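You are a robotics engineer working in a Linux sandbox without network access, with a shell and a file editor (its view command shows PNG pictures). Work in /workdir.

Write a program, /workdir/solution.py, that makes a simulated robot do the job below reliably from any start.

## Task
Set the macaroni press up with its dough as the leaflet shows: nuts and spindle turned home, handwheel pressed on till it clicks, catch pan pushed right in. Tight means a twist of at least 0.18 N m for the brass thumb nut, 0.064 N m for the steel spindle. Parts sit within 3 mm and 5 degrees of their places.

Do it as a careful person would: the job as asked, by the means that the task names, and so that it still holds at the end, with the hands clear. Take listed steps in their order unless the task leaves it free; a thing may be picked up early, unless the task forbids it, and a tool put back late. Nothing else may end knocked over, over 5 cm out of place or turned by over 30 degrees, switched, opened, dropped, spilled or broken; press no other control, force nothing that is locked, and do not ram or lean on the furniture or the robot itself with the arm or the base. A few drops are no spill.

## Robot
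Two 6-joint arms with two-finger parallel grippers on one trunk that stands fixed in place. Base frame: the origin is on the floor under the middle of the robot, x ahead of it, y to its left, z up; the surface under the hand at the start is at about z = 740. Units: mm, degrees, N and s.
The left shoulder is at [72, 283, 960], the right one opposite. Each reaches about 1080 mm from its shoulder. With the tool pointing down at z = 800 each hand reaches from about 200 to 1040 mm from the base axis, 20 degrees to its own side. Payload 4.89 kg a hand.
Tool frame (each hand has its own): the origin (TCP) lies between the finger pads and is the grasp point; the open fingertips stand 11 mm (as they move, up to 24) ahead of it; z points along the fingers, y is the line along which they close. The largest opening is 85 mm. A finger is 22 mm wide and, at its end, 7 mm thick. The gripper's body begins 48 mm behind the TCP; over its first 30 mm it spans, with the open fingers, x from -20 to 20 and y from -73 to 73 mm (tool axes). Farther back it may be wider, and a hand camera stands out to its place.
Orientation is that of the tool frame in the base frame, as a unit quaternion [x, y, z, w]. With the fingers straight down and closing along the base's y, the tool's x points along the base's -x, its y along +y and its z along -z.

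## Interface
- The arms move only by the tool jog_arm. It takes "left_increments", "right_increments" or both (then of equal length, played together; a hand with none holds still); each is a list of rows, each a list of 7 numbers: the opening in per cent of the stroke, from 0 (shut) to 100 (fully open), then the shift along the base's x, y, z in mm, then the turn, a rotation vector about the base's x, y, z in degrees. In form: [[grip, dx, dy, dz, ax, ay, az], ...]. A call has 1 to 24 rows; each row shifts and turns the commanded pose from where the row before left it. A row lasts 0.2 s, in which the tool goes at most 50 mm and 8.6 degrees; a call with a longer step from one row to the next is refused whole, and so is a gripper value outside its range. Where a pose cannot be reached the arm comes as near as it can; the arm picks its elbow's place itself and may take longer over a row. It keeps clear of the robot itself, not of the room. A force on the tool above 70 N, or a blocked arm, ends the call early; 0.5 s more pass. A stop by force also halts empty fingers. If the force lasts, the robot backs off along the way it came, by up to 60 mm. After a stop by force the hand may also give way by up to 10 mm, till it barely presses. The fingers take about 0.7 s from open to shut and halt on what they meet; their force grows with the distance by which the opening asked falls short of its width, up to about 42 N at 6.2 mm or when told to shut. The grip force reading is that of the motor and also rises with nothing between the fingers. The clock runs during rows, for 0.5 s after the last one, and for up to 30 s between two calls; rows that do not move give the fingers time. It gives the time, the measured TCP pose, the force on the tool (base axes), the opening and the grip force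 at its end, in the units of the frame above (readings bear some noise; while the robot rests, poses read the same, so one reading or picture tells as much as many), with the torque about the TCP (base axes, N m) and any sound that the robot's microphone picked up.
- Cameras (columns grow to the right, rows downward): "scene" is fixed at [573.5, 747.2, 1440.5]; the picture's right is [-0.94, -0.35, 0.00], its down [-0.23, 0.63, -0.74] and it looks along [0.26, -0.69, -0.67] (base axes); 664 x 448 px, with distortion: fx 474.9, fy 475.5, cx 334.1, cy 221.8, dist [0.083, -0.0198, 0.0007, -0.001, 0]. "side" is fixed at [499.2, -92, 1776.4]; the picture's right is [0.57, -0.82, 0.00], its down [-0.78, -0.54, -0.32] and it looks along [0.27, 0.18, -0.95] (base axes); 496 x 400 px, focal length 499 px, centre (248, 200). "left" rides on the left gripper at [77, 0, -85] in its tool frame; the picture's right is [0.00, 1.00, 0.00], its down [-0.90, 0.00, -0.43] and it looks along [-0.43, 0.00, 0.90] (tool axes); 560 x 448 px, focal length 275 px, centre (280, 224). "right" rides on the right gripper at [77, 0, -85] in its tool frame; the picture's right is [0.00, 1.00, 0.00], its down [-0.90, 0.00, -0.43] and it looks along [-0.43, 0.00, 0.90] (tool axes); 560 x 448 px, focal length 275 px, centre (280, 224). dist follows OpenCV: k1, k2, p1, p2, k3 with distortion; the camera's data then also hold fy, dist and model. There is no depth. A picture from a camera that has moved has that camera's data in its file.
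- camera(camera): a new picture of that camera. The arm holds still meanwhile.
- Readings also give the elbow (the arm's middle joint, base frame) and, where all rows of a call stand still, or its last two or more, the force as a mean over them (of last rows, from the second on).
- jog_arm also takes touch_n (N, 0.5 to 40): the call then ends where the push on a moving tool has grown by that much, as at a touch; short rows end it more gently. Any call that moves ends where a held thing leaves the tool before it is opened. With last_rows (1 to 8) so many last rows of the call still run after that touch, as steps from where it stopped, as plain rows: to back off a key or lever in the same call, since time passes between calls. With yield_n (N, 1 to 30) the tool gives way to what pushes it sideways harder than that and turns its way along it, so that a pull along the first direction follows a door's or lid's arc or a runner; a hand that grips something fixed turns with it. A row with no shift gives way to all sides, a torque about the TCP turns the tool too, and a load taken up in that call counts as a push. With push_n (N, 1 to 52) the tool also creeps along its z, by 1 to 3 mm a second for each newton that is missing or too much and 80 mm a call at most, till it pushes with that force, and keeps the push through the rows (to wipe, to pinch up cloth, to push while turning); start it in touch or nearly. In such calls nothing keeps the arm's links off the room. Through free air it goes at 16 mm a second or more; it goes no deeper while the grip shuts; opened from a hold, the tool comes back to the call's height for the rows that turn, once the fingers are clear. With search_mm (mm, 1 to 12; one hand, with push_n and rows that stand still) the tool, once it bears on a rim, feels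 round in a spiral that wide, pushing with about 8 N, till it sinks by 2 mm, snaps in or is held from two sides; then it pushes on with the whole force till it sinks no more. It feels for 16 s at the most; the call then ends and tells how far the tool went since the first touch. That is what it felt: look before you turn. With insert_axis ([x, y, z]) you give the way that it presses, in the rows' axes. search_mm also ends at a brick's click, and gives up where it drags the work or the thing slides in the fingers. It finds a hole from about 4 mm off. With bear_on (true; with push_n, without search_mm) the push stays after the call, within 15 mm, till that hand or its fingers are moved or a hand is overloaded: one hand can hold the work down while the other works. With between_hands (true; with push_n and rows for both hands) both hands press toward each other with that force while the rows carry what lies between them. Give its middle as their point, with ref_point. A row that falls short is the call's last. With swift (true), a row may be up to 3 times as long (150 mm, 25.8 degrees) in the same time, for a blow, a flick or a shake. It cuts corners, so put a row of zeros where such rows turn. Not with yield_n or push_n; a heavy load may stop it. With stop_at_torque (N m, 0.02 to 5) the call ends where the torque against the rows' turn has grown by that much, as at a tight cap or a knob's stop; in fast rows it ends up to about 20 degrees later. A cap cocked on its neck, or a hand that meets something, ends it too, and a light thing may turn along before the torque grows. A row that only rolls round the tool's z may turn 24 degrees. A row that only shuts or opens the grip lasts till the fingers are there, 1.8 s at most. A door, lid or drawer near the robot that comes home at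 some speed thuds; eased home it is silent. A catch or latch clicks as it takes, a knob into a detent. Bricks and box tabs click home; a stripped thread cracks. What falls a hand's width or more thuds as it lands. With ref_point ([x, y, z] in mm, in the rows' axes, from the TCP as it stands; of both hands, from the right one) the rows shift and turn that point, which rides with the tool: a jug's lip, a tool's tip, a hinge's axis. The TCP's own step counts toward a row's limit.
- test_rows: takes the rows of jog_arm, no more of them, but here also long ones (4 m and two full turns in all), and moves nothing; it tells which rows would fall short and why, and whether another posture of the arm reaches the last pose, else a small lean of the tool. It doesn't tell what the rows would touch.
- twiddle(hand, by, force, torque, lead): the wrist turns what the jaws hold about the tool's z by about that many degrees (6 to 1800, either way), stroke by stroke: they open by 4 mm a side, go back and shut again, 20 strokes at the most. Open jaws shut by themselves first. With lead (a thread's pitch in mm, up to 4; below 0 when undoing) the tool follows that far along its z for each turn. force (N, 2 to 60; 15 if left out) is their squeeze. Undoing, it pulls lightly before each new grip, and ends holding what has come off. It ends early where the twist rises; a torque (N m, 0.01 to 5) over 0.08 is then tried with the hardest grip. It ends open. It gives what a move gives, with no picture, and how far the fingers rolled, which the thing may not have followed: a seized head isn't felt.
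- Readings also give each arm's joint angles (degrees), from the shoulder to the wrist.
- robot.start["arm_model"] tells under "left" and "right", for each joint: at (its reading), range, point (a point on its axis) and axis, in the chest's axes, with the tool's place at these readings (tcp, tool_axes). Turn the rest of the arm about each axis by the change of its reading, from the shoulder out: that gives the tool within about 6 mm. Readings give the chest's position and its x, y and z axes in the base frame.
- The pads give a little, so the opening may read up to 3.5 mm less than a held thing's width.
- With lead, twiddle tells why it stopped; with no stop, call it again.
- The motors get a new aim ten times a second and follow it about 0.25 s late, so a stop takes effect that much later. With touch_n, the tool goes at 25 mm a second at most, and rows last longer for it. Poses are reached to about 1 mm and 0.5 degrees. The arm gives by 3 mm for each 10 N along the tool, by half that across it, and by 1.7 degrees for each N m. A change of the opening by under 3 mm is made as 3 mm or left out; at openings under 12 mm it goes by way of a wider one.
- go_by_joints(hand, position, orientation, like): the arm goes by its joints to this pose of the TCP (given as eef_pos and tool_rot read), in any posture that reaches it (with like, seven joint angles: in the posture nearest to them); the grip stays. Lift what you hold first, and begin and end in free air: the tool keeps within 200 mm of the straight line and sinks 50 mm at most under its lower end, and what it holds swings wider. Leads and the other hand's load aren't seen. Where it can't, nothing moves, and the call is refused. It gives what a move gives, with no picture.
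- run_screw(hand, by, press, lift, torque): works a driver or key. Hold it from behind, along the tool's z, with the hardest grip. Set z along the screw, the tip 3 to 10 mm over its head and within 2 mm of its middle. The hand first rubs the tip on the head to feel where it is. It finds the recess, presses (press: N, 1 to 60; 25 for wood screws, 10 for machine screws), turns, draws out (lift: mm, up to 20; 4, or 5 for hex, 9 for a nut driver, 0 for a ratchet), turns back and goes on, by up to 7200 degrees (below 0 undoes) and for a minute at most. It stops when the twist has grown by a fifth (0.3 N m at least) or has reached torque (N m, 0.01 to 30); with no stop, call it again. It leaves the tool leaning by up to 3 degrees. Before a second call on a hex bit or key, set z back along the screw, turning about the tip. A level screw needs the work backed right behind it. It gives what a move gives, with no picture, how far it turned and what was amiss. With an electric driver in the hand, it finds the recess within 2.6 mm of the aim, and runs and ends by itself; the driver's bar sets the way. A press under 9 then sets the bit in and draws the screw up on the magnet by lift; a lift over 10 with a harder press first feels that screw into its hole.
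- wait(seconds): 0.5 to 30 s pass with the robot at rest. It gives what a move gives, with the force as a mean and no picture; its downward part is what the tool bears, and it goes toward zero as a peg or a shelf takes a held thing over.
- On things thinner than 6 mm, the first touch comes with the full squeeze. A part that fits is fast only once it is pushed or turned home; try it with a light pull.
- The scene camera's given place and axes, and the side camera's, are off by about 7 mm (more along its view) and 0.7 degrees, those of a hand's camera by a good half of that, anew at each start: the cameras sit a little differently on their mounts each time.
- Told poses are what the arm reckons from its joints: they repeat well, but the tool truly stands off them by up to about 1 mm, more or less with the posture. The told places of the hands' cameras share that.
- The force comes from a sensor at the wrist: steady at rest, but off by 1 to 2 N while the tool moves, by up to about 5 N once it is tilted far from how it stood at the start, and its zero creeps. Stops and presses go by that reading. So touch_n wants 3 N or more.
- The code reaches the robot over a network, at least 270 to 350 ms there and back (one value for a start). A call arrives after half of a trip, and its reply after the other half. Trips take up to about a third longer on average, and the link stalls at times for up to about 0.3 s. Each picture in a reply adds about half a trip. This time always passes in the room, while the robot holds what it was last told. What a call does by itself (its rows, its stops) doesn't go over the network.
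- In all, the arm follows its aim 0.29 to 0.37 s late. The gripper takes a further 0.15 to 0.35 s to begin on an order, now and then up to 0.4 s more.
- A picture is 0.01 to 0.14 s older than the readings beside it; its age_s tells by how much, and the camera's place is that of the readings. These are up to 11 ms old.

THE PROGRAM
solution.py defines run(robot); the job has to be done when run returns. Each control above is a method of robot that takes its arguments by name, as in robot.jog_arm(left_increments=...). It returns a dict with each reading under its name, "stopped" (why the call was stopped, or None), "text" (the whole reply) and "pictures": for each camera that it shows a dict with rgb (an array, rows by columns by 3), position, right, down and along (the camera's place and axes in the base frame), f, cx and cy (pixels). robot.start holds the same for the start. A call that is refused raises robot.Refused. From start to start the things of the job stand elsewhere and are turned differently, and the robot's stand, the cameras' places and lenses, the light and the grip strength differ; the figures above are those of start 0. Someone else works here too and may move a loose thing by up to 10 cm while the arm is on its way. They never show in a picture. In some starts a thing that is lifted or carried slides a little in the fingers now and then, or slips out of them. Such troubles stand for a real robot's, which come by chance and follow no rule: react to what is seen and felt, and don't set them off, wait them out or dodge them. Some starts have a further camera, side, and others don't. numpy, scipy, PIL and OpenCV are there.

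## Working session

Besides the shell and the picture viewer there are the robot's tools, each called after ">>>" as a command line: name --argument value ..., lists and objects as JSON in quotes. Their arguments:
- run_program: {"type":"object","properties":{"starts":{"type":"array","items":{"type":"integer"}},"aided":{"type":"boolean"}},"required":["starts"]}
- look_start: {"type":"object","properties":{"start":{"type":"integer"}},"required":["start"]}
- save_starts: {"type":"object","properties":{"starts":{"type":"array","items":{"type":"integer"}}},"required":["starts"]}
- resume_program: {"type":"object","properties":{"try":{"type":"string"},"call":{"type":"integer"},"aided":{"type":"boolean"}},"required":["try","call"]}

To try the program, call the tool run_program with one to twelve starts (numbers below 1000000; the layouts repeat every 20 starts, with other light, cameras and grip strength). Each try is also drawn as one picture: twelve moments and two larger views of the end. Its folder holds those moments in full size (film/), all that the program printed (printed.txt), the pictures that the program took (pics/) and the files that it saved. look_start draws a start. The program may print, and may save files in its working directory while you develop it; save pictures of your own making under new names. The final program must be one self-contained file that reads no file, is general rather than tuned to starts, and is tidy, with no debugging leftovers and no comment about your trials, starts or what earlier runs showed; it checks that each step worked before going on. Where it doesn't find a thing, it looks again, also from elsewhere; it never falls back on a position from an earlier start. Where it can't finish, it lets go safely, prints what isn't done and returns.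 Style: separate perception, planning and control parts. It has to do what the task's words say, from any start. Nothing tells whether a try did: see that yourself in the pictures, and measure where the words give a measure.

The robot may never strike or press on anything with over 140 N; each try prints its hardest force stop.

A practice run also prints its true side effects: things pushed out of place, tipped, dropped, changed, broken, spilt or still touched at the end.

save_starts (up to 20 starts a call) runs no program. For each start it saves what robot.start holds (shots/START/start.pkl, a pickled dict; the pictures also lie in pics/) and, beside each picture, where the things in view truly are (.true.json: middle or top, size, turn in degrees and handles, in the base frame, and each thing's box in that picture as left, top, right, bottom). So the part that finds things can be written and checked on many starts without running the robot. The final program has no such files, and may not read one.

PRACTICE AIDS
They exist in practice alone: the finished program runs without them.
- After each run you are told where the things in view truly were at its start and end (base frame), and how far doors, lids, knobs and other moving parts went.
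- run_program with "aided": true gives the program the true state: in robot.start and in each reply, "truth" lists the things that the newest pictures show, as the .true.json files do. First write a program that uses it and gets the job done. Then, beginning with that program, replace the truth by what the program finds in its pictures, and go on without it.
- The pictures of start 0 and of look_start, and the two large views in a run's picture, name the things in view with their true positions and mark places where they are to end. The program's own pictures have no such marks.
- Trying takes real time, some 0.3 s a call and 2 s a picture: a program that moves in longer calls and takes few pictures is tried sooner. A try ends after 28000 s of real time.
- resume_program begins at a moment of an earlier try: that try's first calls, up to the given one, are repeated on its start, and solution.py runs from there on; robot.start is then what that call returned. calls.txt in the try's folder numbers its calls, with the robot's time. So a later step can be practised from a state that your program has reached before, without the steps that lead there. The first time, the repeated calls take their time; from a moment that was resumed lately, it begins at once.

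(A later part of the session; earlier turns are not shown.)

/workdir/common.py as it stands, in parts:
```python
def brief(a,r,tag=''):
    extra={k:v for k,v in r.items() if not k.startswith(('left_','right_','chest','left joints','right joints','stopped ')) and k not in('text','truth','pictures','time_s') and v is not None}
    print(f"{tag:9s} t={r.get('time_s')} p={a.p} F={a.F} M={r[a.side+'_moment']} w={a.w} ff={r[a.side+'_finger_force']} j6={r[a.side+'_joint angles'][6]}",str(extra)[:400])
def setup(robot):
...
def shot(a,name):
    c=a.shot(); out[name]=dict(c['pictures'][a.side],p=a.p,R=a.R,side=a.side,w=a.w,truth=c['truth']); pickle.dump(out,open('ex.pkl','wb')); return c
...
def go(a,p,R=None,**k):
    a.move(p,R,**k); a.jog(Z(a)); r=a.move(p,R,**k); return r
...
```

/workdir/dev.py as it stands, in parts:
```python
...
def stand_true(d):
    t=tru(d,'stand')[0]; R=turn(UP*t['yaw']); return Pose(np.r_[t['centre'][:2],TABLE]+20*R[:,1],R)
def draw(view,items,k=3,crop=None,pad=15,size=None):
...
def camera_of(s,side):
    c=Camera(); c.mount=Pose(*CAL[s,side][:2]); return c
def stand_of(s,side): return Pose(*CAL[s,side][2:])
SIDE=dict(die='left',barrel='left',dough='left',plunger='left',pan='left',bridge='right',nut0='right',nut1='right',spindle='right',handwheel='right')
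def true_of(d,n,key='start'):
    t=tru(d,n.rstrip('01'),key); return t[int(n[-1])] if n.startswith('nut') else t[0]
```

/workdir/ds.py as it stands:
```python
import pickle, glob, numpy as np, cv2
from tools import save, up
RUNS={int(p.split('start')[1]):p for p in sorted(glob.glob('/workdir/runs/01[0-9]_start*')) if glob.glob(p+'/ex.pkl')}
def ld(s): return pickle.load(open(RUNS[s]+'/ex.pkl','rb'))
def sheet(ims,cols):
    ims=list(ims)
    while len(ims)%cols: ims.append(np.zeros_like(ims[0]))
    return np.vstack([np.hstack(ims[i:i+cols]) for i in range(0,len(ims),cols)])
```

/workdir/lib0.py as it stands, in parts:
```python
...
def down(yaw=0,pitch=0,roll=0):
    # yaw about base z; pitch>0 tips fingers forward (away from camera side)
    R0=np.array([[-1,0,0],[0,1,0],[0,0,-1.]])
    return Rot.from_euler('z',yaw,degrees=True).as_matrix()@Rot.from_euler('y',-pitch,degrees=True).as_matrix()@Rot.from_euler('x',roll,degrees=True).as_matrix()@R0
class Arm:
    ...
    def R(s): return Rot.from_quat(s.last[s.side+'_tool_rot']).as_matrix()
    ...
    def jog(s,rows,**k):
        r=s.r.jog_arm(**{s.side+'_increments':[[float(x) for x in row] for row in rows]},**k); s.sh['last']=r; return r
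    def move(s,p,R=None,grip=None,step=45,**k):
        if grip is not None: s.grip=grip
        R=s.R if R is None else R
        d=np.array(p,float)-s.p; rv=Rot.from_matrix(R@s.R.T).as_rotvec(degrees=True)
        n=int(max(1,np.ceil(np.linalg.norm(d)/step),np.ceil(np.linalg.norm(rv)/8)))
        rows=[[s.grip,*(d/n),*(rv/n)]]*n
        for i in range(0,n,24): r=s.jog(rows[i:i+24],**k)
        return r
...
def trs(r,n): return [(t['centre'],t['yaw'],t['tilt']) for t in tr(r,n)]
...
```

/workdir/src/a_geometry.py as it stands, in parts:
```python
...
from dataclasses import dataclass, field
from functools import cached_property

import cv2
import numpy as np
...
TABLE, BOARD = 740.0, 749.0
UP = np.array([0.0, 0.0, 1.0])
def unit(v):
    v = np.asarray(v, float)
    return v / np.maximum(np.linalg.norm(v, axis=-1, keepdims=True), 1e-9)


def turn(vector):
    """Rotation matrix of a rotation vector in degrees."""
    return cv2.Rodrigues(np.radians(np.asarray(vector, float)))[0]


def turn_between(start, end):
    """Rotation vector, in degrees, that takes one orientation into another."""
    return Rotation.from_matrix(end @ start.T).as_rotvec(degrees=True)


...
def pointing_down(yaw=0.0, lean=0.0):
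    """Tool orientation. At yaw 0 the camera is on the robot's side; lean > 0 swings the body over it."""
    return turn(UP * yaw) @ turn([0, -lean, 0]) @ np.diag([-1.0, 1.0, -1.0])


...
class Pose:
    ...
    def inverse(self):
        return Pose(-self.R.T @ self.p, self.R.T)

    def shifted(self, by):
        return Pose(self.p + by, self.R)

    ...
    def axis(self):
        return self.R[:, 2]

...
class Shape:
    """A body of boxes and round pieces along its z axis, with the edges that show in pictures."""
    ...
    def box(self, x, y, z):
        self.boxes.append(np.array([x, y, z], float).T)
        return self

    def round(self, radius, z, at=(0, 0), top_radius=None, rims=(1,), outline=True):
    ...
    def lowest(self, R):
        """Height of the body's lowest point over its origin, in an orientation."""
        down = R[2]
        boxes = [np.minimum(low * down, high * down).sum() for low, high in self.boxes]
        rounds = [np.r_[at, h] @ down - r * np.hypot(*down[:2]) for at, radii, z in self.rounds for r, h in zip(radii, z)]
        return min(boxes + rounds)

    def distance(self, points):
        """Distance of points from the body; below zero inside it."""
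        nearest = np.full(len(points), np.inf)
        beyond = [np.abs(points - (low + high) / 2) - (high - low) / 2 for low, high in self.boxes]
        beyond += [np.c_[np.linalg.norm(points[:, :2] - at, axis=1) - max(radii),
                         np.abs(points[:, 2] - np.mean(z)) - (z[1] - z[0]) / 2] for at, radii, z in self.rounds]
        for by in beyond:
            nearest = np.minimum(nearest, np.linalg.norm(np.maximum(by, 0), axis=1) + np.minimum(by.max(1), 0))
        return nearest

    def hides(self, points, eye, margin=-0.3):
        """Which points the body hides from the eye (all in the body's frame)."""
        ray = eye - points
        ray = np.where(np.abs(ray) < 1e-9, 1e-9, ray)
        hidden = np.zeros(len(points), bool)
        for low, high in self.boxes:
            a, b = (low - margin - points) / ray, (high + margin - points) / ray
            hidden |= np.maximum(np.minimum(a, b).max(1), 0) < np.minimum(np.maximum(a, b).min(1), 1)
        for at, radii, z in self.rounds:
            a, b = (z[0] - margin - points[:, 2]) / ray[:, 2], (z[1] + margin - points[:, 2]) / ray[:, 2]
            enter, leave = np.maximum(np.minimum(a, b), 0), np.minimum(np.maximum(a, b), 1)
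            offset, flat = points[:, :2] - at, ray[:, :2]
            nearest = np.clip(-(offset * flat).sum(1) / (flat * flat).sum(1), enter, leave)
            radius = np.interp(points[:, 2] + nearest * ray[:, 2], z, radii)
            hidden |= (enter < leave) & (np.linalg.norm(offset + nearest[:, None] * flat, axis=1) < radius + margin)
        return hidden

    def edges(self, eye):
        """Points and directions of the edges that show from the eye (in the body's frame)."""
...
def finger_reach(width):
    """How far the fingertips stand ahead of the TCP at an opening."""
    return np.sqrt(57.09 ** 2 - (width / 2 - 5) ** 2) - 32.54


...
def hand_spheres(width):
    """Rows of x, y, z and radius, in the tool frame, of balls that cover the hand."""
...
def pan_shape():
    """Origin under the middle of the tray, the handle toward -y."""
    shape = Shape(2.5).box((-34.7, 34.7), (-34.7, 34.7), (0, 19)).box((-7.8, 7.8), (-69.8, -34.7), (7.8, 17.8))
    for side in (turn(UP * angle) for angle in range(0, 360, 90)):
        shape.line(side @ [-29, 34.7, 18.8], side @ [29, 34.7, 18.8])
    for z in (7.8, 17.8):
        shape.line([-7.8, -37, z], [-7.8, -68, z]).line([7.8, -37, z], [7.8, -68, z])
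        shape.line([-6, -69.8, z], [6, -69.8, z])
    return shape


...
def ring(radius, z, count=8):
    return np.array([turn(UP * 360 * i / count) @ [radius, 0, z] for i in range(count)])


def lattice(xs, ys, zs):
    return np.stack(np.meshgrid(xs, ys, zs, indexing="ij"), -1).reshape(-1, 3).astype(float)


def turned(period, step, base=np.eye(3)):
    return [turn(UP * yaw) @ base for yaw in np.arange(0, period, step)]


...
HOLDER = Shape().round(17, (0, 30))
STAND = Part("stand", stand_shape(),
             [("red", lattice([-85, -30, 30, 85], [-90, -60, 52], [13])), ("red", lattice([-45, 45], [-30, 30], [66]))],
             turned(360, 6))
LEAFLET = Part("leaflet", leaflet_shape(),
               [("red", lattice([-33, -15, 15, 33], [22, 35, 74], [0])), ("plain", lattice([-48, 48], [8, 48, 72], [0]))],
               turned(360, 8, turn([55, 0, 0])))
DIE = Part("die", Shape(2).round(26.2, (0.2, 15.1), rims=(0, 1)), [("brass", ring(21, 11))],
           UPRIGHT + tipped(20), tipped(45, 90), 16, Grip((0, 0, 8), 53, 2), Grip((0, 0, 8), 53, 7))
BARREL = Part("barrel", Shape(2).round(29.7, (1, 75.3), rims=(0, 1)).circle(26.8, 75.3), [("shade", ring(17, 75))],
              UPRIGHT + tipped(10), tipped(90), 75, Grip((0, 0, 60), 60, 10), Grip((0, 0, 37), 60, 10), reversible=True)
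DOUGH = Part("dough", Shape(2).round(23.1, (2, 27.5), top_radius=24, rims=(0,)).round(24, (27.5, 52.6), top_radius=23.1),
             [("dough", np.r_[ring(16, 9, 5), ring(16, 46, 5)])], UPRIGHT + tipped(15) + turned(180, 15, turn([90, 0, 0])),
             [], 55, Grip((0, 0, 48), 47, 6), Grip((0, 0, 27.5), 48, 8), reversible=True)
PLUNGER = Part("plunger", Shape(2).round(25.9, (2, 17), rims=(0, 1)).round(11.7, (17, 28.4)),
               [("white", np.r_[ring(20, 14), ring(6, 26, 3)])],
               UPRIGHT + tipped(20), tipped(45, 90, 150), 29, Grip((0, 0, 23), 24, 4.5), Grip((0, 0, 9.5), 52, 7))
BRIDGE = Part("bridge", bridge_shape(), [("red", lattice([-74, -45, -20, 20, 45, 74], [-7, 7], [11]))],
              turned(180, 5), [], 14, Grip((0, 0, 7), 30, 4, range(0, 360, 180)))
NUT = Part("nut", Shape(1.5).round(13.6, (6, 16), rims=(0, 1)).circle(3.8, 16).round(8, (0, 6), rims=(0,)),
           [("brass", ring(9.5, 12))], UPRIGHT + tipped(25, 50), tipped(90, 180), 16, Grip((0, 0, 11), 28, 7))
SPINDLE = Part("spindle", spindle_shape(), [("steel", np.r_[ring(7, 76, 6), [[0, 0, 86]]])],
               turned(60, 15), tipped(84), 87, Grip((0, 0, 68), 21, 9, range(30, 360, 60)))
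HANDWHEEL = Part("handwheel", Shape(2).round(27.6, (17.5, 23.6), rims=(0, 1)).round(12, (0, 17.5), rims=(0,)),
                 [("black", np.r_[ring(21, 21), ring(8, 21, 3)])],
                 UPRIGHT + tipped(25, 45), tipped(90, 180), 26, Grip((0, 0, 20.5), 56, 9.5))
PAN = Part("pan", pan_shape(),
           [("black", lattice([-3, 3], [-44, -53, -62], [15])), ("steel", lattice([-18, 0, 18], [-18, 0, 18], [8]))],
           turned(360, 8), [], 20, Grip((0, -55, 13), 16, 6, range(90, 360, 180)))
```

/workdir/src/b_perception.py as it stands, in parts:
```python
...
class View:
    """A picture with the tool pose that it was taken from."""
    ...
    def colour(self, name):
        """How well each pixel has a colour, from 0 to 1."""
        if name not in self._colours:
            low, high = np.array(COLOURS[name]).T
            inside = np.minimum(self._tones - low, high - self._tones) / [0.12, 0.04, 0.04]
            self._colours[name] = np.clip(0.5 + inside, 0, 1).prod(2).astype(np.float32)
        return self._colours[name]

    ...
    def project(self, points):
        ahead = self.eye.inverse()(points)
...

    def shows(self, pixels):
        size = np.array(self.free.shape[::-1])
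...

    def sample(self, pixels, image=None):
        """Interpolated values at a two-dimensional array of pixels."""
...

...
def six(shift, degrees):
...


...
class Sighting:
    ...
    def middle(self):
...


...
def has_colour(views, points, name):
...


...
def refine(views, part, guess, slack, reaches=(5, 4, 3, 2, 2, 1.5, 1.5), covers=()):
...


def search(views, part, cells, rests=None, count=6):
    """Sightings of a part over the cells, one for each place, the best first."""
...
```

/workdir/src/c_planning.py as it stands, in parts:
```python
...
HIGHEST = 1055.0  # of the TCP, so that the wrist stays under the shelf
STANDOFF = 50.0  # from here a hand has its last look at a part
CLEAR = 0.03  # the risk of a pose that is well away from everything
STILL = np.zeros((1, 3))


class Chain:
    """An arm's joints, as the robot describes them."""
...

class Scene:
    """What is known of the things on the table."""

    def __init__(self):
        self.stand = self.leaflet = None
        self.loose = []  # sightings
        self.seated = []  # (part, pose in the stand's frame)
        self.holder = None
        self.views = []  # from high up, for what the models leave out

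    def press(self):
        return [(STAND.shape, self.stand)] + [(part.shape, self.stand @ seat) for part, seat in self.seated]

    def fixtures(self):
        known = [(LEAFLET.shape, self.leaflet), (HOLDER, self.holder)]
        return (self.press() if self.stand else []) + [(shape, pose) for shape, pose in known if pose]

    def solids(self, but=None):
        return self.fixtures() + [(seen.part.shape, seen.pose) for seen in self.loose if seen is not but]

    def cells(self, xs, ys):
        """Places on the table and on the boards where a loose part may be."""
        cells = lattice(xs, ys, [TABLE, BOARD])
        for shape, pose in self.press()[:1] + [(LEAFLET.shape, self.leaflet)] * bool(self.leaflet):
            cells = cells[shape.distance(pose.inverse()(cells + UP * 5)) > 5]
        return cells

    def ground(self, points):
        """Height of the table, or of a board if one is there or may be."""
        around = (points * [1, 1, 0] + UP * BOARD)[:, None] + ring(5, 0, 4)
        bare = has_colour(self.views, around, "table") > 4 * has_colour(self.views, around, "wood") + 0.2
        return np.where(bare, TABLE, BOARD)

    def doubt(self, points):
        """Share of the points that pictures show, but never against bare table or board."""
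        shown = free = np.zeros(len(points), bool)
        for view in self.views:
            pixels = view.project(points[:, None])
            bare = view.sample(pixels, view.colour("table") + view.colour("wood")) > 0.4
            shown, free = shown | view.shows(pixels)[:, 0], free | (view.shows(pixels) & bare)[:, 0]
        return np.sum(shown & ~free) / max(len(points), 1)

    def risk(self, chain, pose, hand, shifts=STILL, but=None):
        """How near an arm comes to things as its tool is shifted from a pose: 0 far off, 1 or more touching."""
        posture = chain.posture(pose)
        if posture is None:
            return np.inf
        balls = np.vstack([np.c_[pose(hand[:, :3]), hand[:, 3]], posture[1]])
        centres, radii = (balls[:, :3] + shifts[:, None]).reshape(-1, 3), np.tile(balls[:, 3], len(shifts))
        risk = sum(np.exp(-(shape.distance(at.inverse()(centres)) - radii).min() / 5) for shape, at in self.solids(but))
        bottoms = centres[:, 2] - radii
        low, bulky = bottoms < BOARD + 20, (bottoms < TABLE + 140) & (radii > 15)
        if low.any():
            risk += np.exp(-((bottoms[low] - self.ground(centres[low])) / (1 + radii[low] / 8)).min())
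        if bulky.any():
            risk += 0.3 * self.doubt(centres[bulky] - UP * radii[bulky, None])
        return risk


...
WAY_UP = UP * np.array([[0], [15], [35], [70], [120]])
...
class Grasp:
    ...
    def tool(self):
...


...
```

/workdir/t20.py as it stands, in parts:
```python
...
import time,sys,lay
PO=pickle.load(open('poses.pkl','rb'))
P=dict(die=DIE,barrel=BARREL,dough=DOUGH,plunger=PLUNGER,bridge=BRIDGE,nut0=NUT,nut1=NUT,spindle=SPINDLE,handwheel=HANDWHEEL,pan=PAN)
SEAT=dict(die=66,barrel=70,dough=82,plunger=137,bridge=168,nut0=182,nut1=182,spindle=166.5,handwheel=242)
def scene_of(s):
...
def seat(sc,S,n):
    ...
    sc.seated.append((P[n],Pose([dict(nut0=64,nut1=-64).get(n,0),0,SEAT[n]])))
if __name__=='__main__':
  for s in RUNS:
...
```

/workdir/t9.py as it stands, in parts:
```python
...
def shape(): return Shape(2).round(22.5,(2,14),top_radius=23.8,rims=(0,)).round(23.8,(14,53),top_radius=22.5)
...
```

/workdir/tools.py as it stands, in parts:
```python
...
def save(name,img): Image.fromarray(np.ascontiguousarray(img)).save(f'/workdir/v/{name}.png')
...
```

View /workdir/v/a.png

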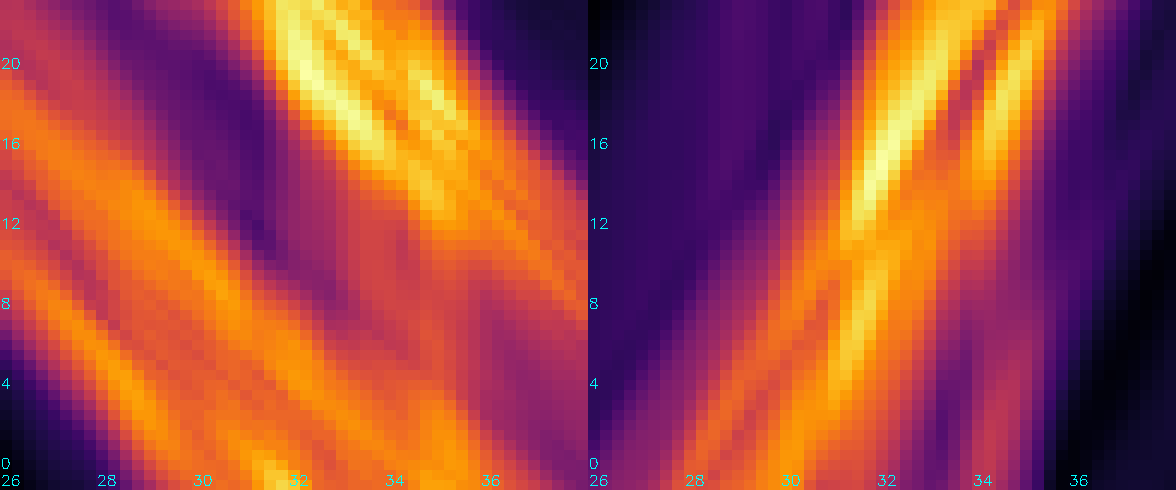

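```bash
cd /workdir && python - <<'EOF'
a=open('src/a_geometry.py').read()
old=a[a.index("    shape = Shape(2.5).box((-34.7, 34.7), (-34.7, 34.7), (0, 19))"):a.index("    for z in (7.8, 17.8):")]
new='''    shape = Shape(2.5).box((-33, 33), (-33, 33), (0, 2.5)).box((-7.8, 7.8), (-69.8, -34.7), (7.8, 17.8))
    for wall in ((-34.6, -32.5), (32.5, 34.6)):
        shape.box(wall, (-34.6, 34.6), (0, 18.6)).box((-34.6, 34.6), wall, (0, 18.6))
    for side in turned(360, 90):
        for y, z in ((34.7, 18.6), (32.4, 18.7), (28.8, 2.6)):
            shape.line(side @ [5 - y, y, z], side @ [y - 5, y, z])
'''
a=a.replace(old,new)
open('src/a_geometry.py','w').write(a)
EOF
cat >> src/b_perception.py <<'EOF'


def levelled(R):
    """The nearest upright orientation."""
    return turn(unit(np.cross(R[:, 2], UP)) * Pose(UP, R).tilt) @ R


def examine(views, rough):
    """Settles from close views how a part rests: upright on the table or a board, or else leaning."""
    part, upright = rough.part, levelled(rough.pose.R)
    top = np.r_[rough.pose([0, 0, 0.8 * part.height])[:2], 0]

    def resting(R, ground):
        return Pose(top - R[:, 2] * [1, 1, 0] * 0.8 * part.height + UP * (ground - part.shape.lowest(R)), R)

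    level = [refine(views, part, resting(upright, z), six([4, 4, 0.1], [0.01, 0.01, 8])) for z in (BOARD, TABLE)]
    guesses = [rough.pose] + [resting(turn(axis[:, 0] * 11) @ upright, TABLE) for axis in turned(360, 90, upright)]
    leaning = [refine(views, part, guess, six(4, 8)) for guess in guesses]
    level, leaning = (max(sightings, key=lambda seen: seen.score) for sightings in (level, leaning))
    return leaning if leaning.score > level.score + 0.07 else level
EOF
cat > t22.py <<'EOF'
from dev import *
import time,sys
P=dict(die=DIE,barrel=BARREL,dough=DOUGH,plunger=PLUNGER,bridge=BRIDGE,nut0=NUT,nut1=NUT,spindle=SPINDLE,handwheel=HANDWHEEL,pan=PAN)
rng=np.random.default_rng(0); out={}
for n,part in P.items():
    line=f'{n:9s}'; E=[]
    for s in RUNS:
        d=ld(s); side=SIDE[n]; V=[View(d[f'{side}:{n}_{k}'],camera_of(s,side),85) for k in 'ab']
        t=true_of(d,n); c=np.array(t['centre'])
        m=c+rng.uniform(-5,5,3)
        cells=lattice(np.arange(-50,51,2)+m[0],np.arange(-50,51,2)+m[1],[740,749])
        r=search(V,part,cells); r=[x for x in r if np.linalg.norm(x.middle[:2]-m[:2])<30][0]
        f=examine(V,r); out[s,n]=(f.pose.p,f.pose.R,f.score)
        mid=f.middle if n!='pan' else f.pose([0,-17.5,10]); e=mid-c-(stand_of(s,side).p-stand_true(d).p)*[1,1,0]; E.append(e)
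        line+=f" {t['tilt']:.0f}>{f.pose.tilt:.0f}:{f.score*100:.0f}e{np.linalg.norm(e):.1f}"
    print(line,np.mean(E,0))
pickle.dump(out,open('poses2.pkl','wb'))
EOF
time python t22.py
```

```text
die       0>0:75e0.6 0>0:81e0.4 20>17:61e2.6 0>0:83e0.5 18>18:54e0.7 0>0:77e0.5 20>24:57e0.7 0>0:76e0.7 0>0:64e0.4 0>0:83e1.0 0>0:77e0.5 [ 0.04 -0.19 -0.4 ]
barrel    0>0:68e0.5 0>0:68e0.5 0>0:75e0.5 0>0:68e0.7 0>0:72e0.7 16>17:76e1.0 0>0:68e0.5 0>0:65e1.2 14>14:66e0.5 0>0:73e0.9 0>0:82e1.7 [ 0.27 -0.29  0.  ]
dough     0>0:71e1.5 0>1:78e0.7 0>1:80e0.7 87>95:60e1.6 87>94:68e1.0 87>94:59e1.6 13>13:76e1.0 0>0:67e0.7 87>94:57e0.7 87>93:62e2.2 87>95:58e1.6 [0.   0.35 0.45]
plunger   18>19:90e1.0 0>0:89e1.6 0>0:87e1.4 0>0:86e1.5 0>0:90e1.6 0>0:93e0.9 0>0:92e1.0 0>0:77e1.7 0>1:88e0.7 0>0:89e1.5 0>1:95e0.8 [ 0.22 -0.13 -0.47]
bridge    0>0:84e0.2 0>0:78e0.9 0>0:79e0.6 7>13:67e1.8 0>0:80e0.5 0>0:80e0.1 0>0:83e0.2 0>0:85e0.5 0>0:72e0.4 6>7:74e1.1 0>0:84e0.3 [0.12 0.06 0.16]
nut0      0>0:84e0.6 52>54:64e0.6 0>0:70e0.8 0>0:73e0.9 0>0:74e0.7 0>0:83e0.6 0>0:76e1.0 0>0:83e0.4 0>0:77e0.7 0>0:79e0.7 0>0:77e1.1 [0.27 0.07 0.05]
nut1      0>0:81e0.7 0>0:72e0.7 0>0:70e0.3 0>0:75e1.1 0>0:71e0.1 0>0:78e0.6 0>0:77e1.4 0>0:85e0.4 0>0:76e0.3 0>0:81e0.7 15>20:85e0.9 [0.21 0.16 0.08]
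spindle   0>0:65e0.7 0>0:54e1.9 0>0:57e1.0 0>0:56e0.9 0>0:50e1.1 0>0:66e0.7 0>0:58e0.9 0>0:66e0.8 0>0:61e0.5 0>0:65e0.6 0>0:62e1.1 [ 0.   -0.1   0.51]
handwheel 27>22:73e1.2 0>0:83e1.1 0>0:82e0.9 0>0:86e0.6 0>0:86e0.4 0>0:88e0.4 0>0:89e0.5 0>0:82e0.6 43>38:67e0.7 0>0:86e0.3 0>0:87e0.7 [-0.22  0.01  0.06]
pan       0>0:78e0.9 0>0:75e0.5 10>9:76e1.4 11>11:73e0.9 11>10:77e0.5 10>11:75e1.1 0>0:69e0.9 0>0:70e0.6 0>0:71e0.6 9>10:79e0.8 0>0:73e1.3 [0.36 0.13 0.18]
real	0m42.370s
user	0m41.865s
sys	0m0.700s
```

```bash
cd /workdir && python - <<'EOF'
a=open('src/a_geometry.py').read()
old=a[a.index("    def distance(self, points):"):a.index("    def hides(")]
new='''    def distances(self, points):
        """Distances of points from each piece of the body, a row for a piece; below zero inside it."""
        beyond = [np.abs(points - (low + high) / 2) - (high - low) / 2 for low, high in self.boxes]
        beyond += [np.c_[np.linalg.norm(points[:, :2] - at, axis=1) - max(radii),
                         np.abs(points[:, 2] - np.mean(z)) - (z[1] - z[0]) / 2] for at, radii, z in self.rounds]
        return np.array([np.linalg.norm(np.maximum(by, 0), axis=1) + np.minimum(by.max(1), 0) for by in beyond])

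'''
a=a.replace(old,new)
open('src/a_geometry.py','w').write(a)
b=open('src/b_perception.py').read()
b=b.replace("six([4, 4, 0.1], [0.01, 0.01, 8])","six([4, 4, 0.2], [0.01, 0.01, 8])")
open('src/b_perception.py','w').write(b)
c=open('src/c_planning.py').read()
c=c[:c.index('class Scene:')]
c=c.replace("STILL = np.zeros((1, 3))\n","STILL = np.zeros((1, 3))\nWAY_UP = UP * np.array([[0], [15], [35], [70], [120]])\nPAN_OUT = 84.0  # so far out, the pan comes down clear of the deck\n")
c+='''class Scene:
    """What is known of the things on the table."""

    def __init__(self):
        self.stand = self.leaflet = self.holder = None
        self.loose = []  # sightings
        self.seated = []  # (part, pose in the stand's frame)
        self.views = []  # from high up, for what the models leave out

    def press(self):
        pieces = [(STAND, Pose(np.zeros(3)))] + self.seated
        return [(part.shape, self.stand @ seat) for part, seat in pieces] if self.stand else []

    def solids(self, but=None):
        others = [(LEAFLET.shape, self.leaflet), (HOLDER, self.holder)]
        others += [(seen.part.shape, seen.pose) for seen in self.loose if seen is not but]
        return self.press() + [(shape, pose) for shape, pose in others if pose]

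    def cells(self, xs, ys):
        """Places on the table and on the boards where a loose part may be."""
        cells = lattice(xs, ys, [TABLE, BOARD])
        for shape, pose in ((STAND.shape, self.stand), (LEAFLET.shape, self.leaflet)):
            if pose:
                cells = cells[shape.distances(pose.inverse()(cells + UP * 5)).min(0) > 5]
        return cells

    def ground(self, points):
        """Height of the table, or of a board if one is there or may be."""
        around = (points * [1, 1, 0] + UP * BOARD)[:, None] + ring(5, 0, 4)
        bare = has_colour(self.views, around, "table") > 4 * has_colour(self.views, around, "wood") + 0.2
        return np.where(bare, TABLE, BOARD)

    def doubt(self, points):
        """Share of the points that pictures show, but never against bare table or board."""
        shown = free = np.zeros(len(points), bool)
        for view in self.views:
            pixels = view.project(points[:, None])
            bare = view.sample(pixels, view.colour("table")) + view.sample(pixels, view.colour("wood")) > 0.4
            shown, free = shown | view.shows(pixels)[:, 0], free | (view.shows(pixels) & bare)[:, 0]
        return np.mean(shown & ~free)

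    def risk(self, chain, pose, hand, shifts=STILL, but=None):
        """How near an arm comes to things as its tool is shifted from a pose: 0 far off, 1 or more touching."""
        posture = chain.posture(pose)
        if posture is None:
            return np.inf
        balls = np.vstack([np.c_[pose(hand[:, :3]), hand[:, 3]], posture[1]])
        centres, radii = (balls[:, :3] + shifts[:, None]).reshape(-1, 3), np.tile(balls[:, 3], len(shifts))
        risk = sum(np.exp(-((shape.distances(at.inverse()(centres)) - radii) / (2 + radii / 5)).min(1)).sum()
                   for shape, at in self.solids(but))
        bottoms = centres[:, 2] - radii
        low, bulky = bottoms < BOARD + 20, (bottoms < TABLE + 130) & (radii > 15)
        if low.any():
            risk += np.exp(-((bottoms[low] - self.ground(centres[low])) / (1 + radii[low] / 8)).min())
        if bulky.any():
            risk += 0.2 * self.doubt(centres[bulky] - UP * radii[bulky, None])
        return risk

    def cost(self, chain, pose, *sweep):
        """The risk, and a little more for a wrist that is rolled far round."""
        risk = self.risk(chain, pose, *sweep)
        return risk + 0.05 * (chain.posture(pose)[0] / 120) ** 2 if risk < np.inf else risk


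@dataclass
class Grasp:
    part: Part
    grip: Grip
    hold: Pose  # the tool in the part's frame
    lean: float  # of the tool from the part's axis
    spare: float  # by how much the fingers are opened beyond the part's width
    tool: Pose  # where the part is taken

    @property
    def opening(self):
        return self.grip.width + self.spare

    @property
    def hand(self):
        return np.vstack([hand_spheres(self.grip.width), hand_spheres(self.opening)])

    @property
    def load(self):
        """The hand with the part in it."""
        points = self.hold.inverse()(self.part.shape.edges(np.array([1e4, 0, 0]))[0][::4])
        return np.vstack([hand_spheres(self.grip.width), np.c_[points, np.full(len(points), 12)]])


def way_out(pose):
    """Shifts of a hand that rises, or backs off along its fingers and rises from there."""
    back = -pose.axis * np.array([[12], [28], [STANDOFF]])
    return np.vstack([WAY_UP, back, back[-1] + WAY_UP[2:]])


def lean_cost(pose):
    return 0.25 * (np.degrees(np.arccos(np.clip(-pose.axis[2], -1, 1))) / 45) ** 3


def cheapest(options, dear):
    """The least cost and its thing among (cost, thing) pairs, where dear(thing) adds to the cost."""
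    least, best = np.inf, None
    for cost, thing in sorted(options, key=lambda option: option[0]):
        if cost >= least:
            break
        cost += dear(thing)
        if cost < least:
            least, best = cost, thing
    return least, best


def grasps(seen, grip, leans):
    """The grasps of a sighted part, each with its cost for a leaning tool, a shallow grip and tight fingers."""
    part = seen.part
    for at in [seen.pose] + [seen.pose @ Pose(UP * part.height, turn([180, 0, 0]))] * part.reversible:
        for spin, lean, short in product(grip.spins, leans, (0, 3, 6)):
            R = pointing_down(spin, lean)
            hold = Pose(grip.middle + R[:, 2] * (grip.depth - short - finger_reach(grip.width)), R)
            cost = lean_cost(at @ hold) + 0.025 * short ** 2
            if cost < 1.2:
                yield cost, Grasp(part, grip, hold, lean, 20, at @ hold)
                yield cost + 0.15, Grasp(part, grip, hold, lean, 10, at @ hold)


def plan_grasp(scene, chain, seen):
    """A straight grasp or, where that is hard to make, a leaning one to stand the part upright with."""
    part = seen.part
    options = list(grasps(seen, part.grip, [0]))
    if seen.pose.tilt > 12:
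        for cost, grasp in grasps(seen, part.waist or part.grip, (-45, -30, -15, 15, 30, 45)):
            hand = grasp.hand
            underhang = (hand[:, 3] - grasp.hold(hand[:, :3])[:, 2]).max()
            options.append((cost + 0.3 + lean_cost(grasp.hold) + np.exp(underhang / 1.5), grasp))
    return cheapest(options, lambda grasp: scene.cost(chain, grasp.tool, grasp.hand, way_out(grasp.tool), seen))


def pan_sweep(scene):
    """Shifts of the hand, from where the pan is home, as it brings the pan and as it pushes it."""
    out = -scene.stand.R[:, 1]
    return np.vstack([out * np.array([[0], [30], [60]]), out * PAN_OUT + WAY_UP, out * 40 + WAY_UP[:3]])


def plan_pan_grasp(scene, chain, seen, seat):
    """A grasp of the pan's handle with which it can also be slid in."""
    def dear(grasp):
        return scene.cost(chain, grasp.tool, grasp.hand, way_out(grasp.tool), seen) \\
            + scene.cost(chain, scene.stand @ seat @ grasp.hold, grasp.hand, pan_sweep(scene), seen)

    return cheapest(grasps(seen, PAN.grip, range(-50, 51, 5)), dear)


def plan_seating(scene, chain, grasp, seat):
    """The seat, turned about its axis so that the hand keeps clearest of the press."""
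    options = [(0, seat @ Pose(np.zeros(3), turn(UP * spin))) for spin in grasp.grip.spins]
    hand = np.vstack([hand_spheres(grasp.grip.width + spare) for spare in (0, 14)])
    return cheapest(options, lambda pose: scene.cost(chain, scene.stand @ pose @ grasp.hold, hand, WAY_UP))


def free_spots(scene, near):
    """Bare, flat places to stand a part on, the nearest first."""
    spots = lattice(np.arange(480, 800, 15), near[1] + np.arange(-200, 201, 15), [TABLE, BOARD])
    around = spots[:, None] + np.r_[ring(38, 0, 12), ring(18, 0, 6)]
    bare = np.where(spots[:, 2] == TABLE, *(has_colour(scene.views, around, name) for name in ("table", "wood")))
    room = np.min([shape.distances(at.inverse()(spots + UP * 8)).min(0) for shape, at in scene.solids()], axis=0)
    cost = 4 * (1 - bare) + np.exp((40 - room) / 15) + np.linalg.norm(spots - near, axis=1) / 500
    return spots[np.argsort(cost)[:12]]


def plan_put_down(scene, chain, grasp):
    """Where, and how turned, a part in a leaning hand is stood upright."""
    spots = [scene.holder.p] if grasp.part is SPINDLE else free_spots(scene, grasp.tool.p)
    options = [(0.02 * rank, Pose(spot, R)) for rank, spot in enumerate(spots) for R in turned(360, 30)]
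    return cheapest(options, lambda pose: scene.cost(chain, pose @ grasp.hold, grasp.hand, way_out(pose @ grasp.hold)))


def plan_look(scene, chain, position, R):
    """The lowest clear pose at or over a position."""
    poses = [Pose([*position[:2], z], R) for z in np.arange(position[2], HIGHEST, 15)]
    return next((pose for pose in poses if scene.risk(chain, pose, hand_spheres(95)) < CLEAR),
                Pose([*position[:2], HIGHEST], R))


def between(start, end, roll, share):
    """A pose on the way from one to another along which the tool rolls by the given angle."""
    swing = turn_between(start.R, end.R @ turn(-UP * roll))
    return Pose(start.p + share * (end.p - start.p), turn(share * swing) @ start.R @ turn(UP * share * roll))


def plan_route(scene, chain, start, end, roll, hand):
    """The two corners of a way that rises no higher than it needs to, crosses over and comes down."""
    for z in np.r_[np.arange(max(start.p[2], end.p[2]), HIGHEST, 20), max(HIGHEST, end.p[2])]:
        corners = [pose.shifted(UP * (z - pose.p[2])) for pose in (start, end)]
        count = 2 + int(max(np.linalg.norm(corners[1].p - corners[0].p) / 25, abs(roll) / 15))
        if all(scene.risk(chain, between(*corners, roll, share), hand) < 3 * CLEAR for share in np.linspace(0, 1, count)):
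            break
    return corners
'''
open('src/c_planning.py','w').write(c)
a=open('src/a_geometry.py').read()
a=a.replace("from functools import cached_property\n","from functools import cached_property\nfrom itertools import product\n")
open('src/a_geometry.py','w').write(a)
t=open('t20.py').read()
t=t.replace("poses.pkl","poses2.pkl")
t=t[:t.index("if __name__")]+'''def L(p): return np.degrees(np.arccos(-p.axis[2]))
if __name__=='__main__':
  for s in RUNS:
    d,sc,S,C=scene_of(s); line=f'{s%20:2d} '
    for n in list(P)[:-1]:
        t=time.time(); ch=C[SIDE[n]]
        c,g=plan_grasp(sc,ch,S[n]); txt=f'{c:.2f}'+(f'/{L(g.tool):.0f}' if L(g.tool)>3 else '')+('/s10' if g.spare<20 else '')
        sc.loose=[x for x in sc.loose if x is not S[n]]
        if g.lean:
            c,p=plan_put_down(sc,ch,g); txt+=f' [lean {g.lean} down {c:.2f} at {(p.p-S[n].pose.p).round()} z{p.p[2]}]'
        else:
            c,p=plan_seating(sc,ch,g,Pose([dict(nut0=64,nut1=-64).get(n,0),0,SEAT[n]])); txt+=f'>{c:.2f}'
        line+=f'{n[:3]} {txt}'+(f'({time.time()-t:.0f}s)' if time.time()-t>2 else '')+'| '; seat(sc,S,n)
    for side in C:
        t=time.time(); c,g=plan_pan_grasp(sc,C[side],S['pan'],Pose([0,0,14])); line+=f' PAN {side[0]} {c:.2f}'+(f' lean {g.lean} spin {g.hold.yaw:.0f} tipz {g.hold([0,0,finger_reach(16)])[2]:.1f}' if g else '')+f'({time.time()-t:.0f}s)'
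    print(line)
'''
open('t20.py','w').write(t)
EOF
python t20.py
```

```text
 0 die 0.03>0.73| bar 0.00>0.05| dou 0.00>9.58| plu 0.02/19>0.03| bri 0.19>0.09| nut 0.25>0.26| nut 0.10>0.26| spi 0.00>0.00| han 0.32/8 [lean 15 down 0.00 at [-153.  -32.    3.] z749.0]|  PAN l 0.44 lean 30 spin -90 tipz 10.4(1s) PAN r 0.63 lean 40 spin -90 tipz 10.7(1s)
 1 die 0.05>0.72| bar 0.00>0.04| dou 0.00>9.55| plu 0.00>0.03| bri 0.46/s10>0.07| nut 1.82/10 [lean 45 down 0.13 at [228. -82.  -8.] z740.0](4s)| nut 0.08>0.25| spi 0.00>0.00| han 0.01>0.00|  PAN l 3.78 lean -45 spin 90 tipz 10.9(3s) PAN r 19.28 lean 15 spin -90 tipz 13.0(2s)
 3 die 0.30/17>0.60| bar 0.00>0.05| dou 0.00>9.55| plu 0.00>0.03| bri 0.18>0.07| nut 0.09>0.24| nut 0.09>0.24| spi 0.00>0.00| han 0.01>0.00|  PAN l 8.61 lean 15 spin -90 tipz 13.0(2s) PAN r inf(2s)
 4 die 0.03>0.73| bar 0.00>0.06| dou 0.88/42 [lean 45 down 0.00 at [-57.  22. -28.] z740.0]| plu 0.01>0.04| bri 0.08/13>0.08| nut 0.09>0.26| nut 0.09>0.25| spi 0.00>0.00| han 0.00>0.00|  PAN l 0.70 lean 25 spin -90 tipz 10.3(2s) PAN r inf(2s)
 5 die 0.06/18>0.72| bar 0.00>0.04| dou 0.86/43 [lean 45 down 0.00 at [-61.  -9. -27.] z740.0]| plu 0.00>0.03| bri 0.25>0.07| nut 0.09>0.25| nut 0.08>0.25| spi 0.00>0.00| han 0.00>0.00|  PAN l 0.46 lean 30 spin -90 tipz 7.8(2s) PAN r inf(2s)
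 6 die 0.03>0.72| bar 0.01/17>0.04| dou 0.81/43 [lean 45 down 0.01 at [-24.  51. -27.] z740.0]| plu 0.00>0.03| bri 0.24>0.07| nut 0.14>0.24| nut 0.09>0.24| spi 0.00>0.00| han 0.01>0.00|  PAN l 0.36 lean 30 spin -90 tipz 7.8(1s) PAN r 12.70 lean 15 spin -90 tipz 13.0(2s)
 7 die 0.27/24>0.73| bar 0.00>0.05| dou 0.01/13>9.57| plu 0.00>0.03| bri 0.25>0.07| nut 0.10>0.24| nut 0.09>0.24| spi 0.00>0.00| han 0.00>0.00|  PAN l 0.52 lean 30 spin -90 tipz 10.4(1s) PAN r 0.97 lean 45 spin -90 tipz 10.9(2s)
 8 die 0.03>0.73| bar 0.00>0.05| dou 0.00>9.57| plu 0.02>0.03| bri 0.25>0.08| nut 0.15>0.26| nut 0.11>0.26| spi 0.00>0.00| han 0.01>0.00|  PAN l 109.93 lean 0 spin -90 tipz 13.0(3s) PAN r 1779.96 lean -50 spin -90 tipz 11.1(2s)
 9 die 0.03>0.73| bar 0.01/14>0.05| dou 0.90/43 [lean 45 down 0.00 at [-81. -23. -26.] z740.0]| plu 0.00>0.03| bri 0.23>0.08| nut 0.15>0.26| nut 0.08>0.26| spi 0.00>0.00| han 0.34/23 [lean 15 down 0.00 at [  32. -199.   -7.] z740.0]|  PAN l 0.45 lean 25 spin -90 tipz 7.6(2s) PAN r 0.87 lean 45 spin -90 tipz 10.9(2s)
10 die 0.03>0.72| bar 0.00>0.04| dou 0.81/42 [lean -45 down 0.00 at [ 40.  71. -27.] z740.0]| plu 0.00>0.03| bri 0.15/7>0.07| nut 0.10>0.24| nut 0.08>0.24| spi 0.00>0.00| han 0.01>0.00|  PAN l 1.07 lean -35 spin 90 tipz 10.5(3s) PAN r 1127.84 lean -50 spin -90 tipz 11.1(2s)
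11 die 0.03>0.72| bar 0.00>0.04| dou 0.84/42 [lean 45 down 0.00 at [-71. -24. -28.] z740.0]| plu 0.00>0.03| bri 0.19>0.07| nut 0.09>0.25| nut 0.64/20>0.11| spi 0.00>0.00| han 0.00>0.00|  PAN l 0.47 lean 30 spin -90 tipz 7.8(1s) PAN r 9.56 lean 20 spin -90 tipz 13.0(2s)
```

```bash
cd /workdir && python - <<'EOF'
c=open('src/c_planning.py').read()
old=c[c.index("def pan_sweep(scene):"):c.index("def plan_seating(")]
new='''def plan_pan_grasp(scene, chain, seen):
    """A grasp of the pan's handle with which it can also be laid on the apron and led into the rails."""
    laid, out = scene.stand @ PAN_LAID, -scene.stand.R[:, 1]
    sweep = np.vstack([WAY_UP, out * PAN_LEAD + WAY_UP])

    def dear(grasp):
        return scene.cost(chain, grasp.tool, grasp.hand, way_out(grasp.tool), seen) \\
            + scene.cost(chain, laid @ grasp.hold, grasp.hand, sweep, seen)

    return cheapest(grasps(seen, PAN.grip, range(-40, 41, 5)), dear)


def plan_pan_push(scene, chain, way):
    """The pose in which shut fingers end when they have pushed the pan's handle in by a given way."""
    options, out = [], -scene.stand.R[:, 1]
    for spin, sideways, outward in product(range(0, 360, 90), range(-40, 41, 10), range(0, 41, 10)):
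        R = turn([outward, 0, 0]) @ turn([0, sideways, 0]) @ pointing_down(spin)
        corners = lattice([-11, 11], [-8, 8], [finger_reach(0)]) @ R.T
        tool = scene.stand @ Pose(np.array([0, -70, 19]) - [corners[:, 0].mean(), corners[:, 1].max(), corners[:, 2].min()], R)
        options.append((lean_cost(tool), tool))
    sweep = np.vstack([out * np.arange(0, way, 20)[:, None], out * way + WAY_UP, out * 15 + WAY_UP])
    return cheapest(options, lambda tool: scene.cost(chain, tool, hand_spheres(0), sweep))


'''
c=c.replace(old,new).replace("PAN_OUT = 84.0  # so far out, the pan comes down clear of the deck\n","PAN_LAID = Pose([0, -56, 14])  # in the stand's frame: the pan's nose is between the rails\nPAN_LEAD = 26.0  # so much farther out, the pan comes down clear of the deck\n")
open('src/c_planning.py','w').write(c)
EOF
cat > t25.py <<'EOF'
from t20 import *
for s in RUNS:
    d,sc,S,C=scene_of(s); line=f'{s%20:2d} '
    for n in list(P)[:-1]: seat(sc,S,n)
    for side in C:
        t=time.time(); c,g=plan_pan_grasp(sc,C[side],S['pan']); line+=f' LAY {side[0]} {c:.2f}'+(f' lean {g.lean} spin {g.hold.yaw:.0f} tipz {g.hold([0,0,finger_reach(16)])[2]:.1f}' if g else '')
    sc.loose=[]
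    for side in C:
        c,p=plan_pan_push(sc,C[side],80); line+=f' | PUSH {side[0]} {c:.2f}'+(f' {(sc.stand.inverse()@p).axis.round(2)} cam {(sc.stand.inverse()@p).R[:,0].round(1)}' if p else '')
    print(line)
EOF
python t25.py
```

```text
 0  LAY l 0.08 lean 10 spin -90 tipz 7.1 LAY r 0.41 lean 40 spin -90 tipz 8.4 | PUSH l 0.13 [ 0.17  0.34 -0.93] cam [-0.  -0.9 -0.3] | PUSH r 0.13 [-0.17  0.34 -0.93] cam [-0.  -0.9 -0.3]
 1  LAY l 0.71 lean -40 spin 90 tipz 8.4 LAY r 6.71 lean -5 spin -90 tipz 13.0 | PUSH l 0.59 [ 0.64  0.13 -0.75] cam [-0.8  0.1 -0.6] | PUSH r 0.16 [-0.17  0.34 -0.93] cam [-0.  -0.9 -0.3]
 3  LAY l 5.60 lean 10 spin -90 tipz 13.0 LAY r inf | PUSH l 2.67 [-0.5   0.   -0.87] cam [ 0. -1.  0.] | PUSH r 0.16 [ 0.17  0.34 -0.93] cam [-1.   0.1 -0.2]
 4  LAY l 0.28 lean 5 spin -90 tipz 7.0 LAY r inf | PUSH l 0.13 [-0.17  0.34 -0.93] cam [-0.  -0.9 -0.3] | PUSH r 0.14 [-0.17  0.34 -0.93] cam [-0.  -0.9 -0.3]
 5  LAY l 0.12 lean 20 spin -90 tipz 7.4 LAY r inf | PUSH l 0.15 [-0.17  0.34 -0.93] cam [-0.  -0.9 -0.3] | PUSH r 0.86 [-0.34  0.6  -0.72] cam [0.  0.8 0.6]
 6  LAY l 0.08 lean 20 spin -90 tipz 7.4 LAY r 5.31 lean -25 spin 90 tipz 13.0 | PUSH l 0.15 [ 0.17  0.34 -0.93] cam [-0.  -0.9 -0.3] | PUSH r 0.47 [-0.64  0.13 -0.75] cam [ 0.8  0.1 -0.6]
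 7  LAY l 0.20 lean 20 spin -90 tipz 7.4 LAY r 0.39 lean 35 spin -90 tipz 8.1 | PUSH l 0.19 [ 0.17  0.34 -0.93] cam [-0.  -0.9 -0.3] | PUSH r 0.26 [-0.5   0.3  -0.81] cam [ 0.9  0.2 -0.5]
 8  LAY l 22.09 lean 0 spin -90 tipz 13.0 LAY r 2279.50 lean -35 spin -90 tipz 8.1 | PUSH l 19.46 [ 0.34  0.16 -0.93] cam [-0.  -1.  -0.2] | PUSH r 10.10 [ 0.64  0.49 -0.59] cam [0.  0.8 0.6]
 9  LAY l 0.08 lean 10 spin -90 tipz 7.1 LAY r 0.69 lean 40 spin -90 tipz 8.4 | PUSH l 0.13 [ 0.17  0.34 -0.93] cam [-0.  -0.9 -0.3] | PUSH r 0.13 [-0.17  0.34 -0.93] cam [-0.  -0.9 -0.3]
10  LAY l 0.14 lean -25 spin 90 tipz 7.6 LAY r 2563.45 lean 40 spin 90 tipz 13.0 | PUSH l 0.15 [ 0.17  0.34 -0.93] cam [-0.  -0.9 -0.3] | PUSH r 0.48 [-0.64  0.13 -0.75] cam [ 0.8  0.1 -0.6]
11  LAY l 0.10 lean 10 spin -90 tipz 7.1 LAY r 4.67 lean 25 spin -90 tipz 13.0 | PUSH l 0.15 [-0.17  0.34 -0.93] cam [-0.  -0.9 -0.3] | PUSH r 0.92 [-0.34  0.6  -0.72] cam [0.  0.8 0.6]
```

```bash
cd /workdir && cat > t26.py <<'EOF'
from t20 import *
d,sc,S,C=scene_of(28)
print(sc.stand.p,sc.stand.yaw,sc.leaflet.p,sc.leaflet.yaw)
print(sc.stand.inverse()(sc.leaflet([[56,0,0],[56,328,0],[-364,0,0]])))
ims=[]
for k in ('right:stand0','right:stand1','right:stand2','right:survey2'):
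    v=View(d[k],camera_of(28,'right'),85); ims.append(draw(v,[(LEAFLET.shape,sc.leaflet),(PAN.shape,sc.stand@Pose([0,-82,14]))],1))
save('a',sheet(ims,2))
EOF
python t26.py
```

```text
[682.03  16.7  739.41] 95.16369909498539 [807.3   88.32 748.83] -92.4757558323097
[[   4.55 -123.77    9.4 ]
 [ -20.49 -310.29  278.03]
 [ 420.82 -179.6     9.43]]
```

View /workdir/v/a.png

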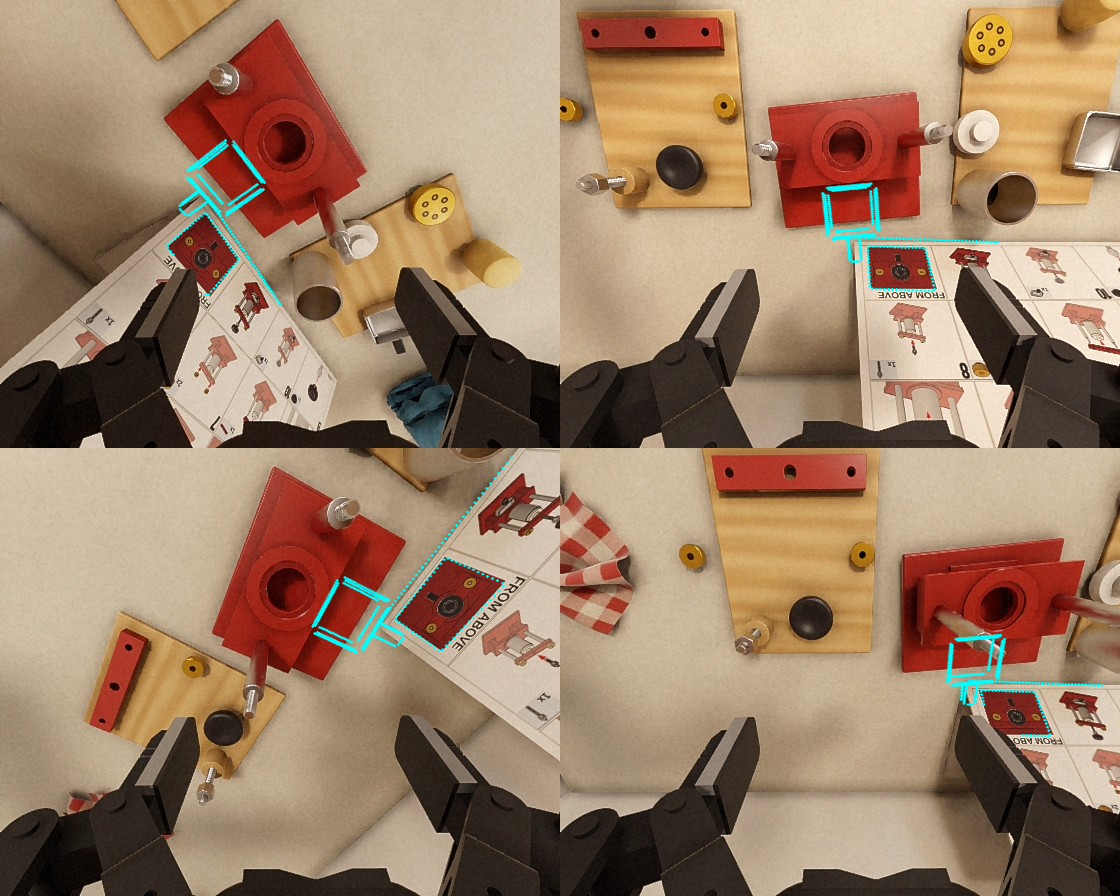

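```bash
cd /workdir && cat > explore8.py <<'EOF'
def run(robot):
    setup(robot)
    a=Rr; L.move([450,420,1040],down())
    a.move([835,50,1000],down(0),grip=0); go(a,[840,50,860],down(0))
    r=a.jog([[0,0,0,-2,0,0,0]]*24,touch_n=3); brief(a,r,'leaf'); print(trs(r,'leaflet'))
    a.move([835,50,1000],down(0),grip=100)
    for i,(d,z,p) in enumerate(((90,830,35),(110,800,30))):
        R=down(0,p); q=np.r_[O+Y*d,z]
        a.move([*q[:2],1000],R); a.move(q,R); shot(a,'low%d'%i); a.move([*q[:2],1000],R)
EOF
cat lib0.py common.py explore8.py > solution.py
```

```text
(no output)
```

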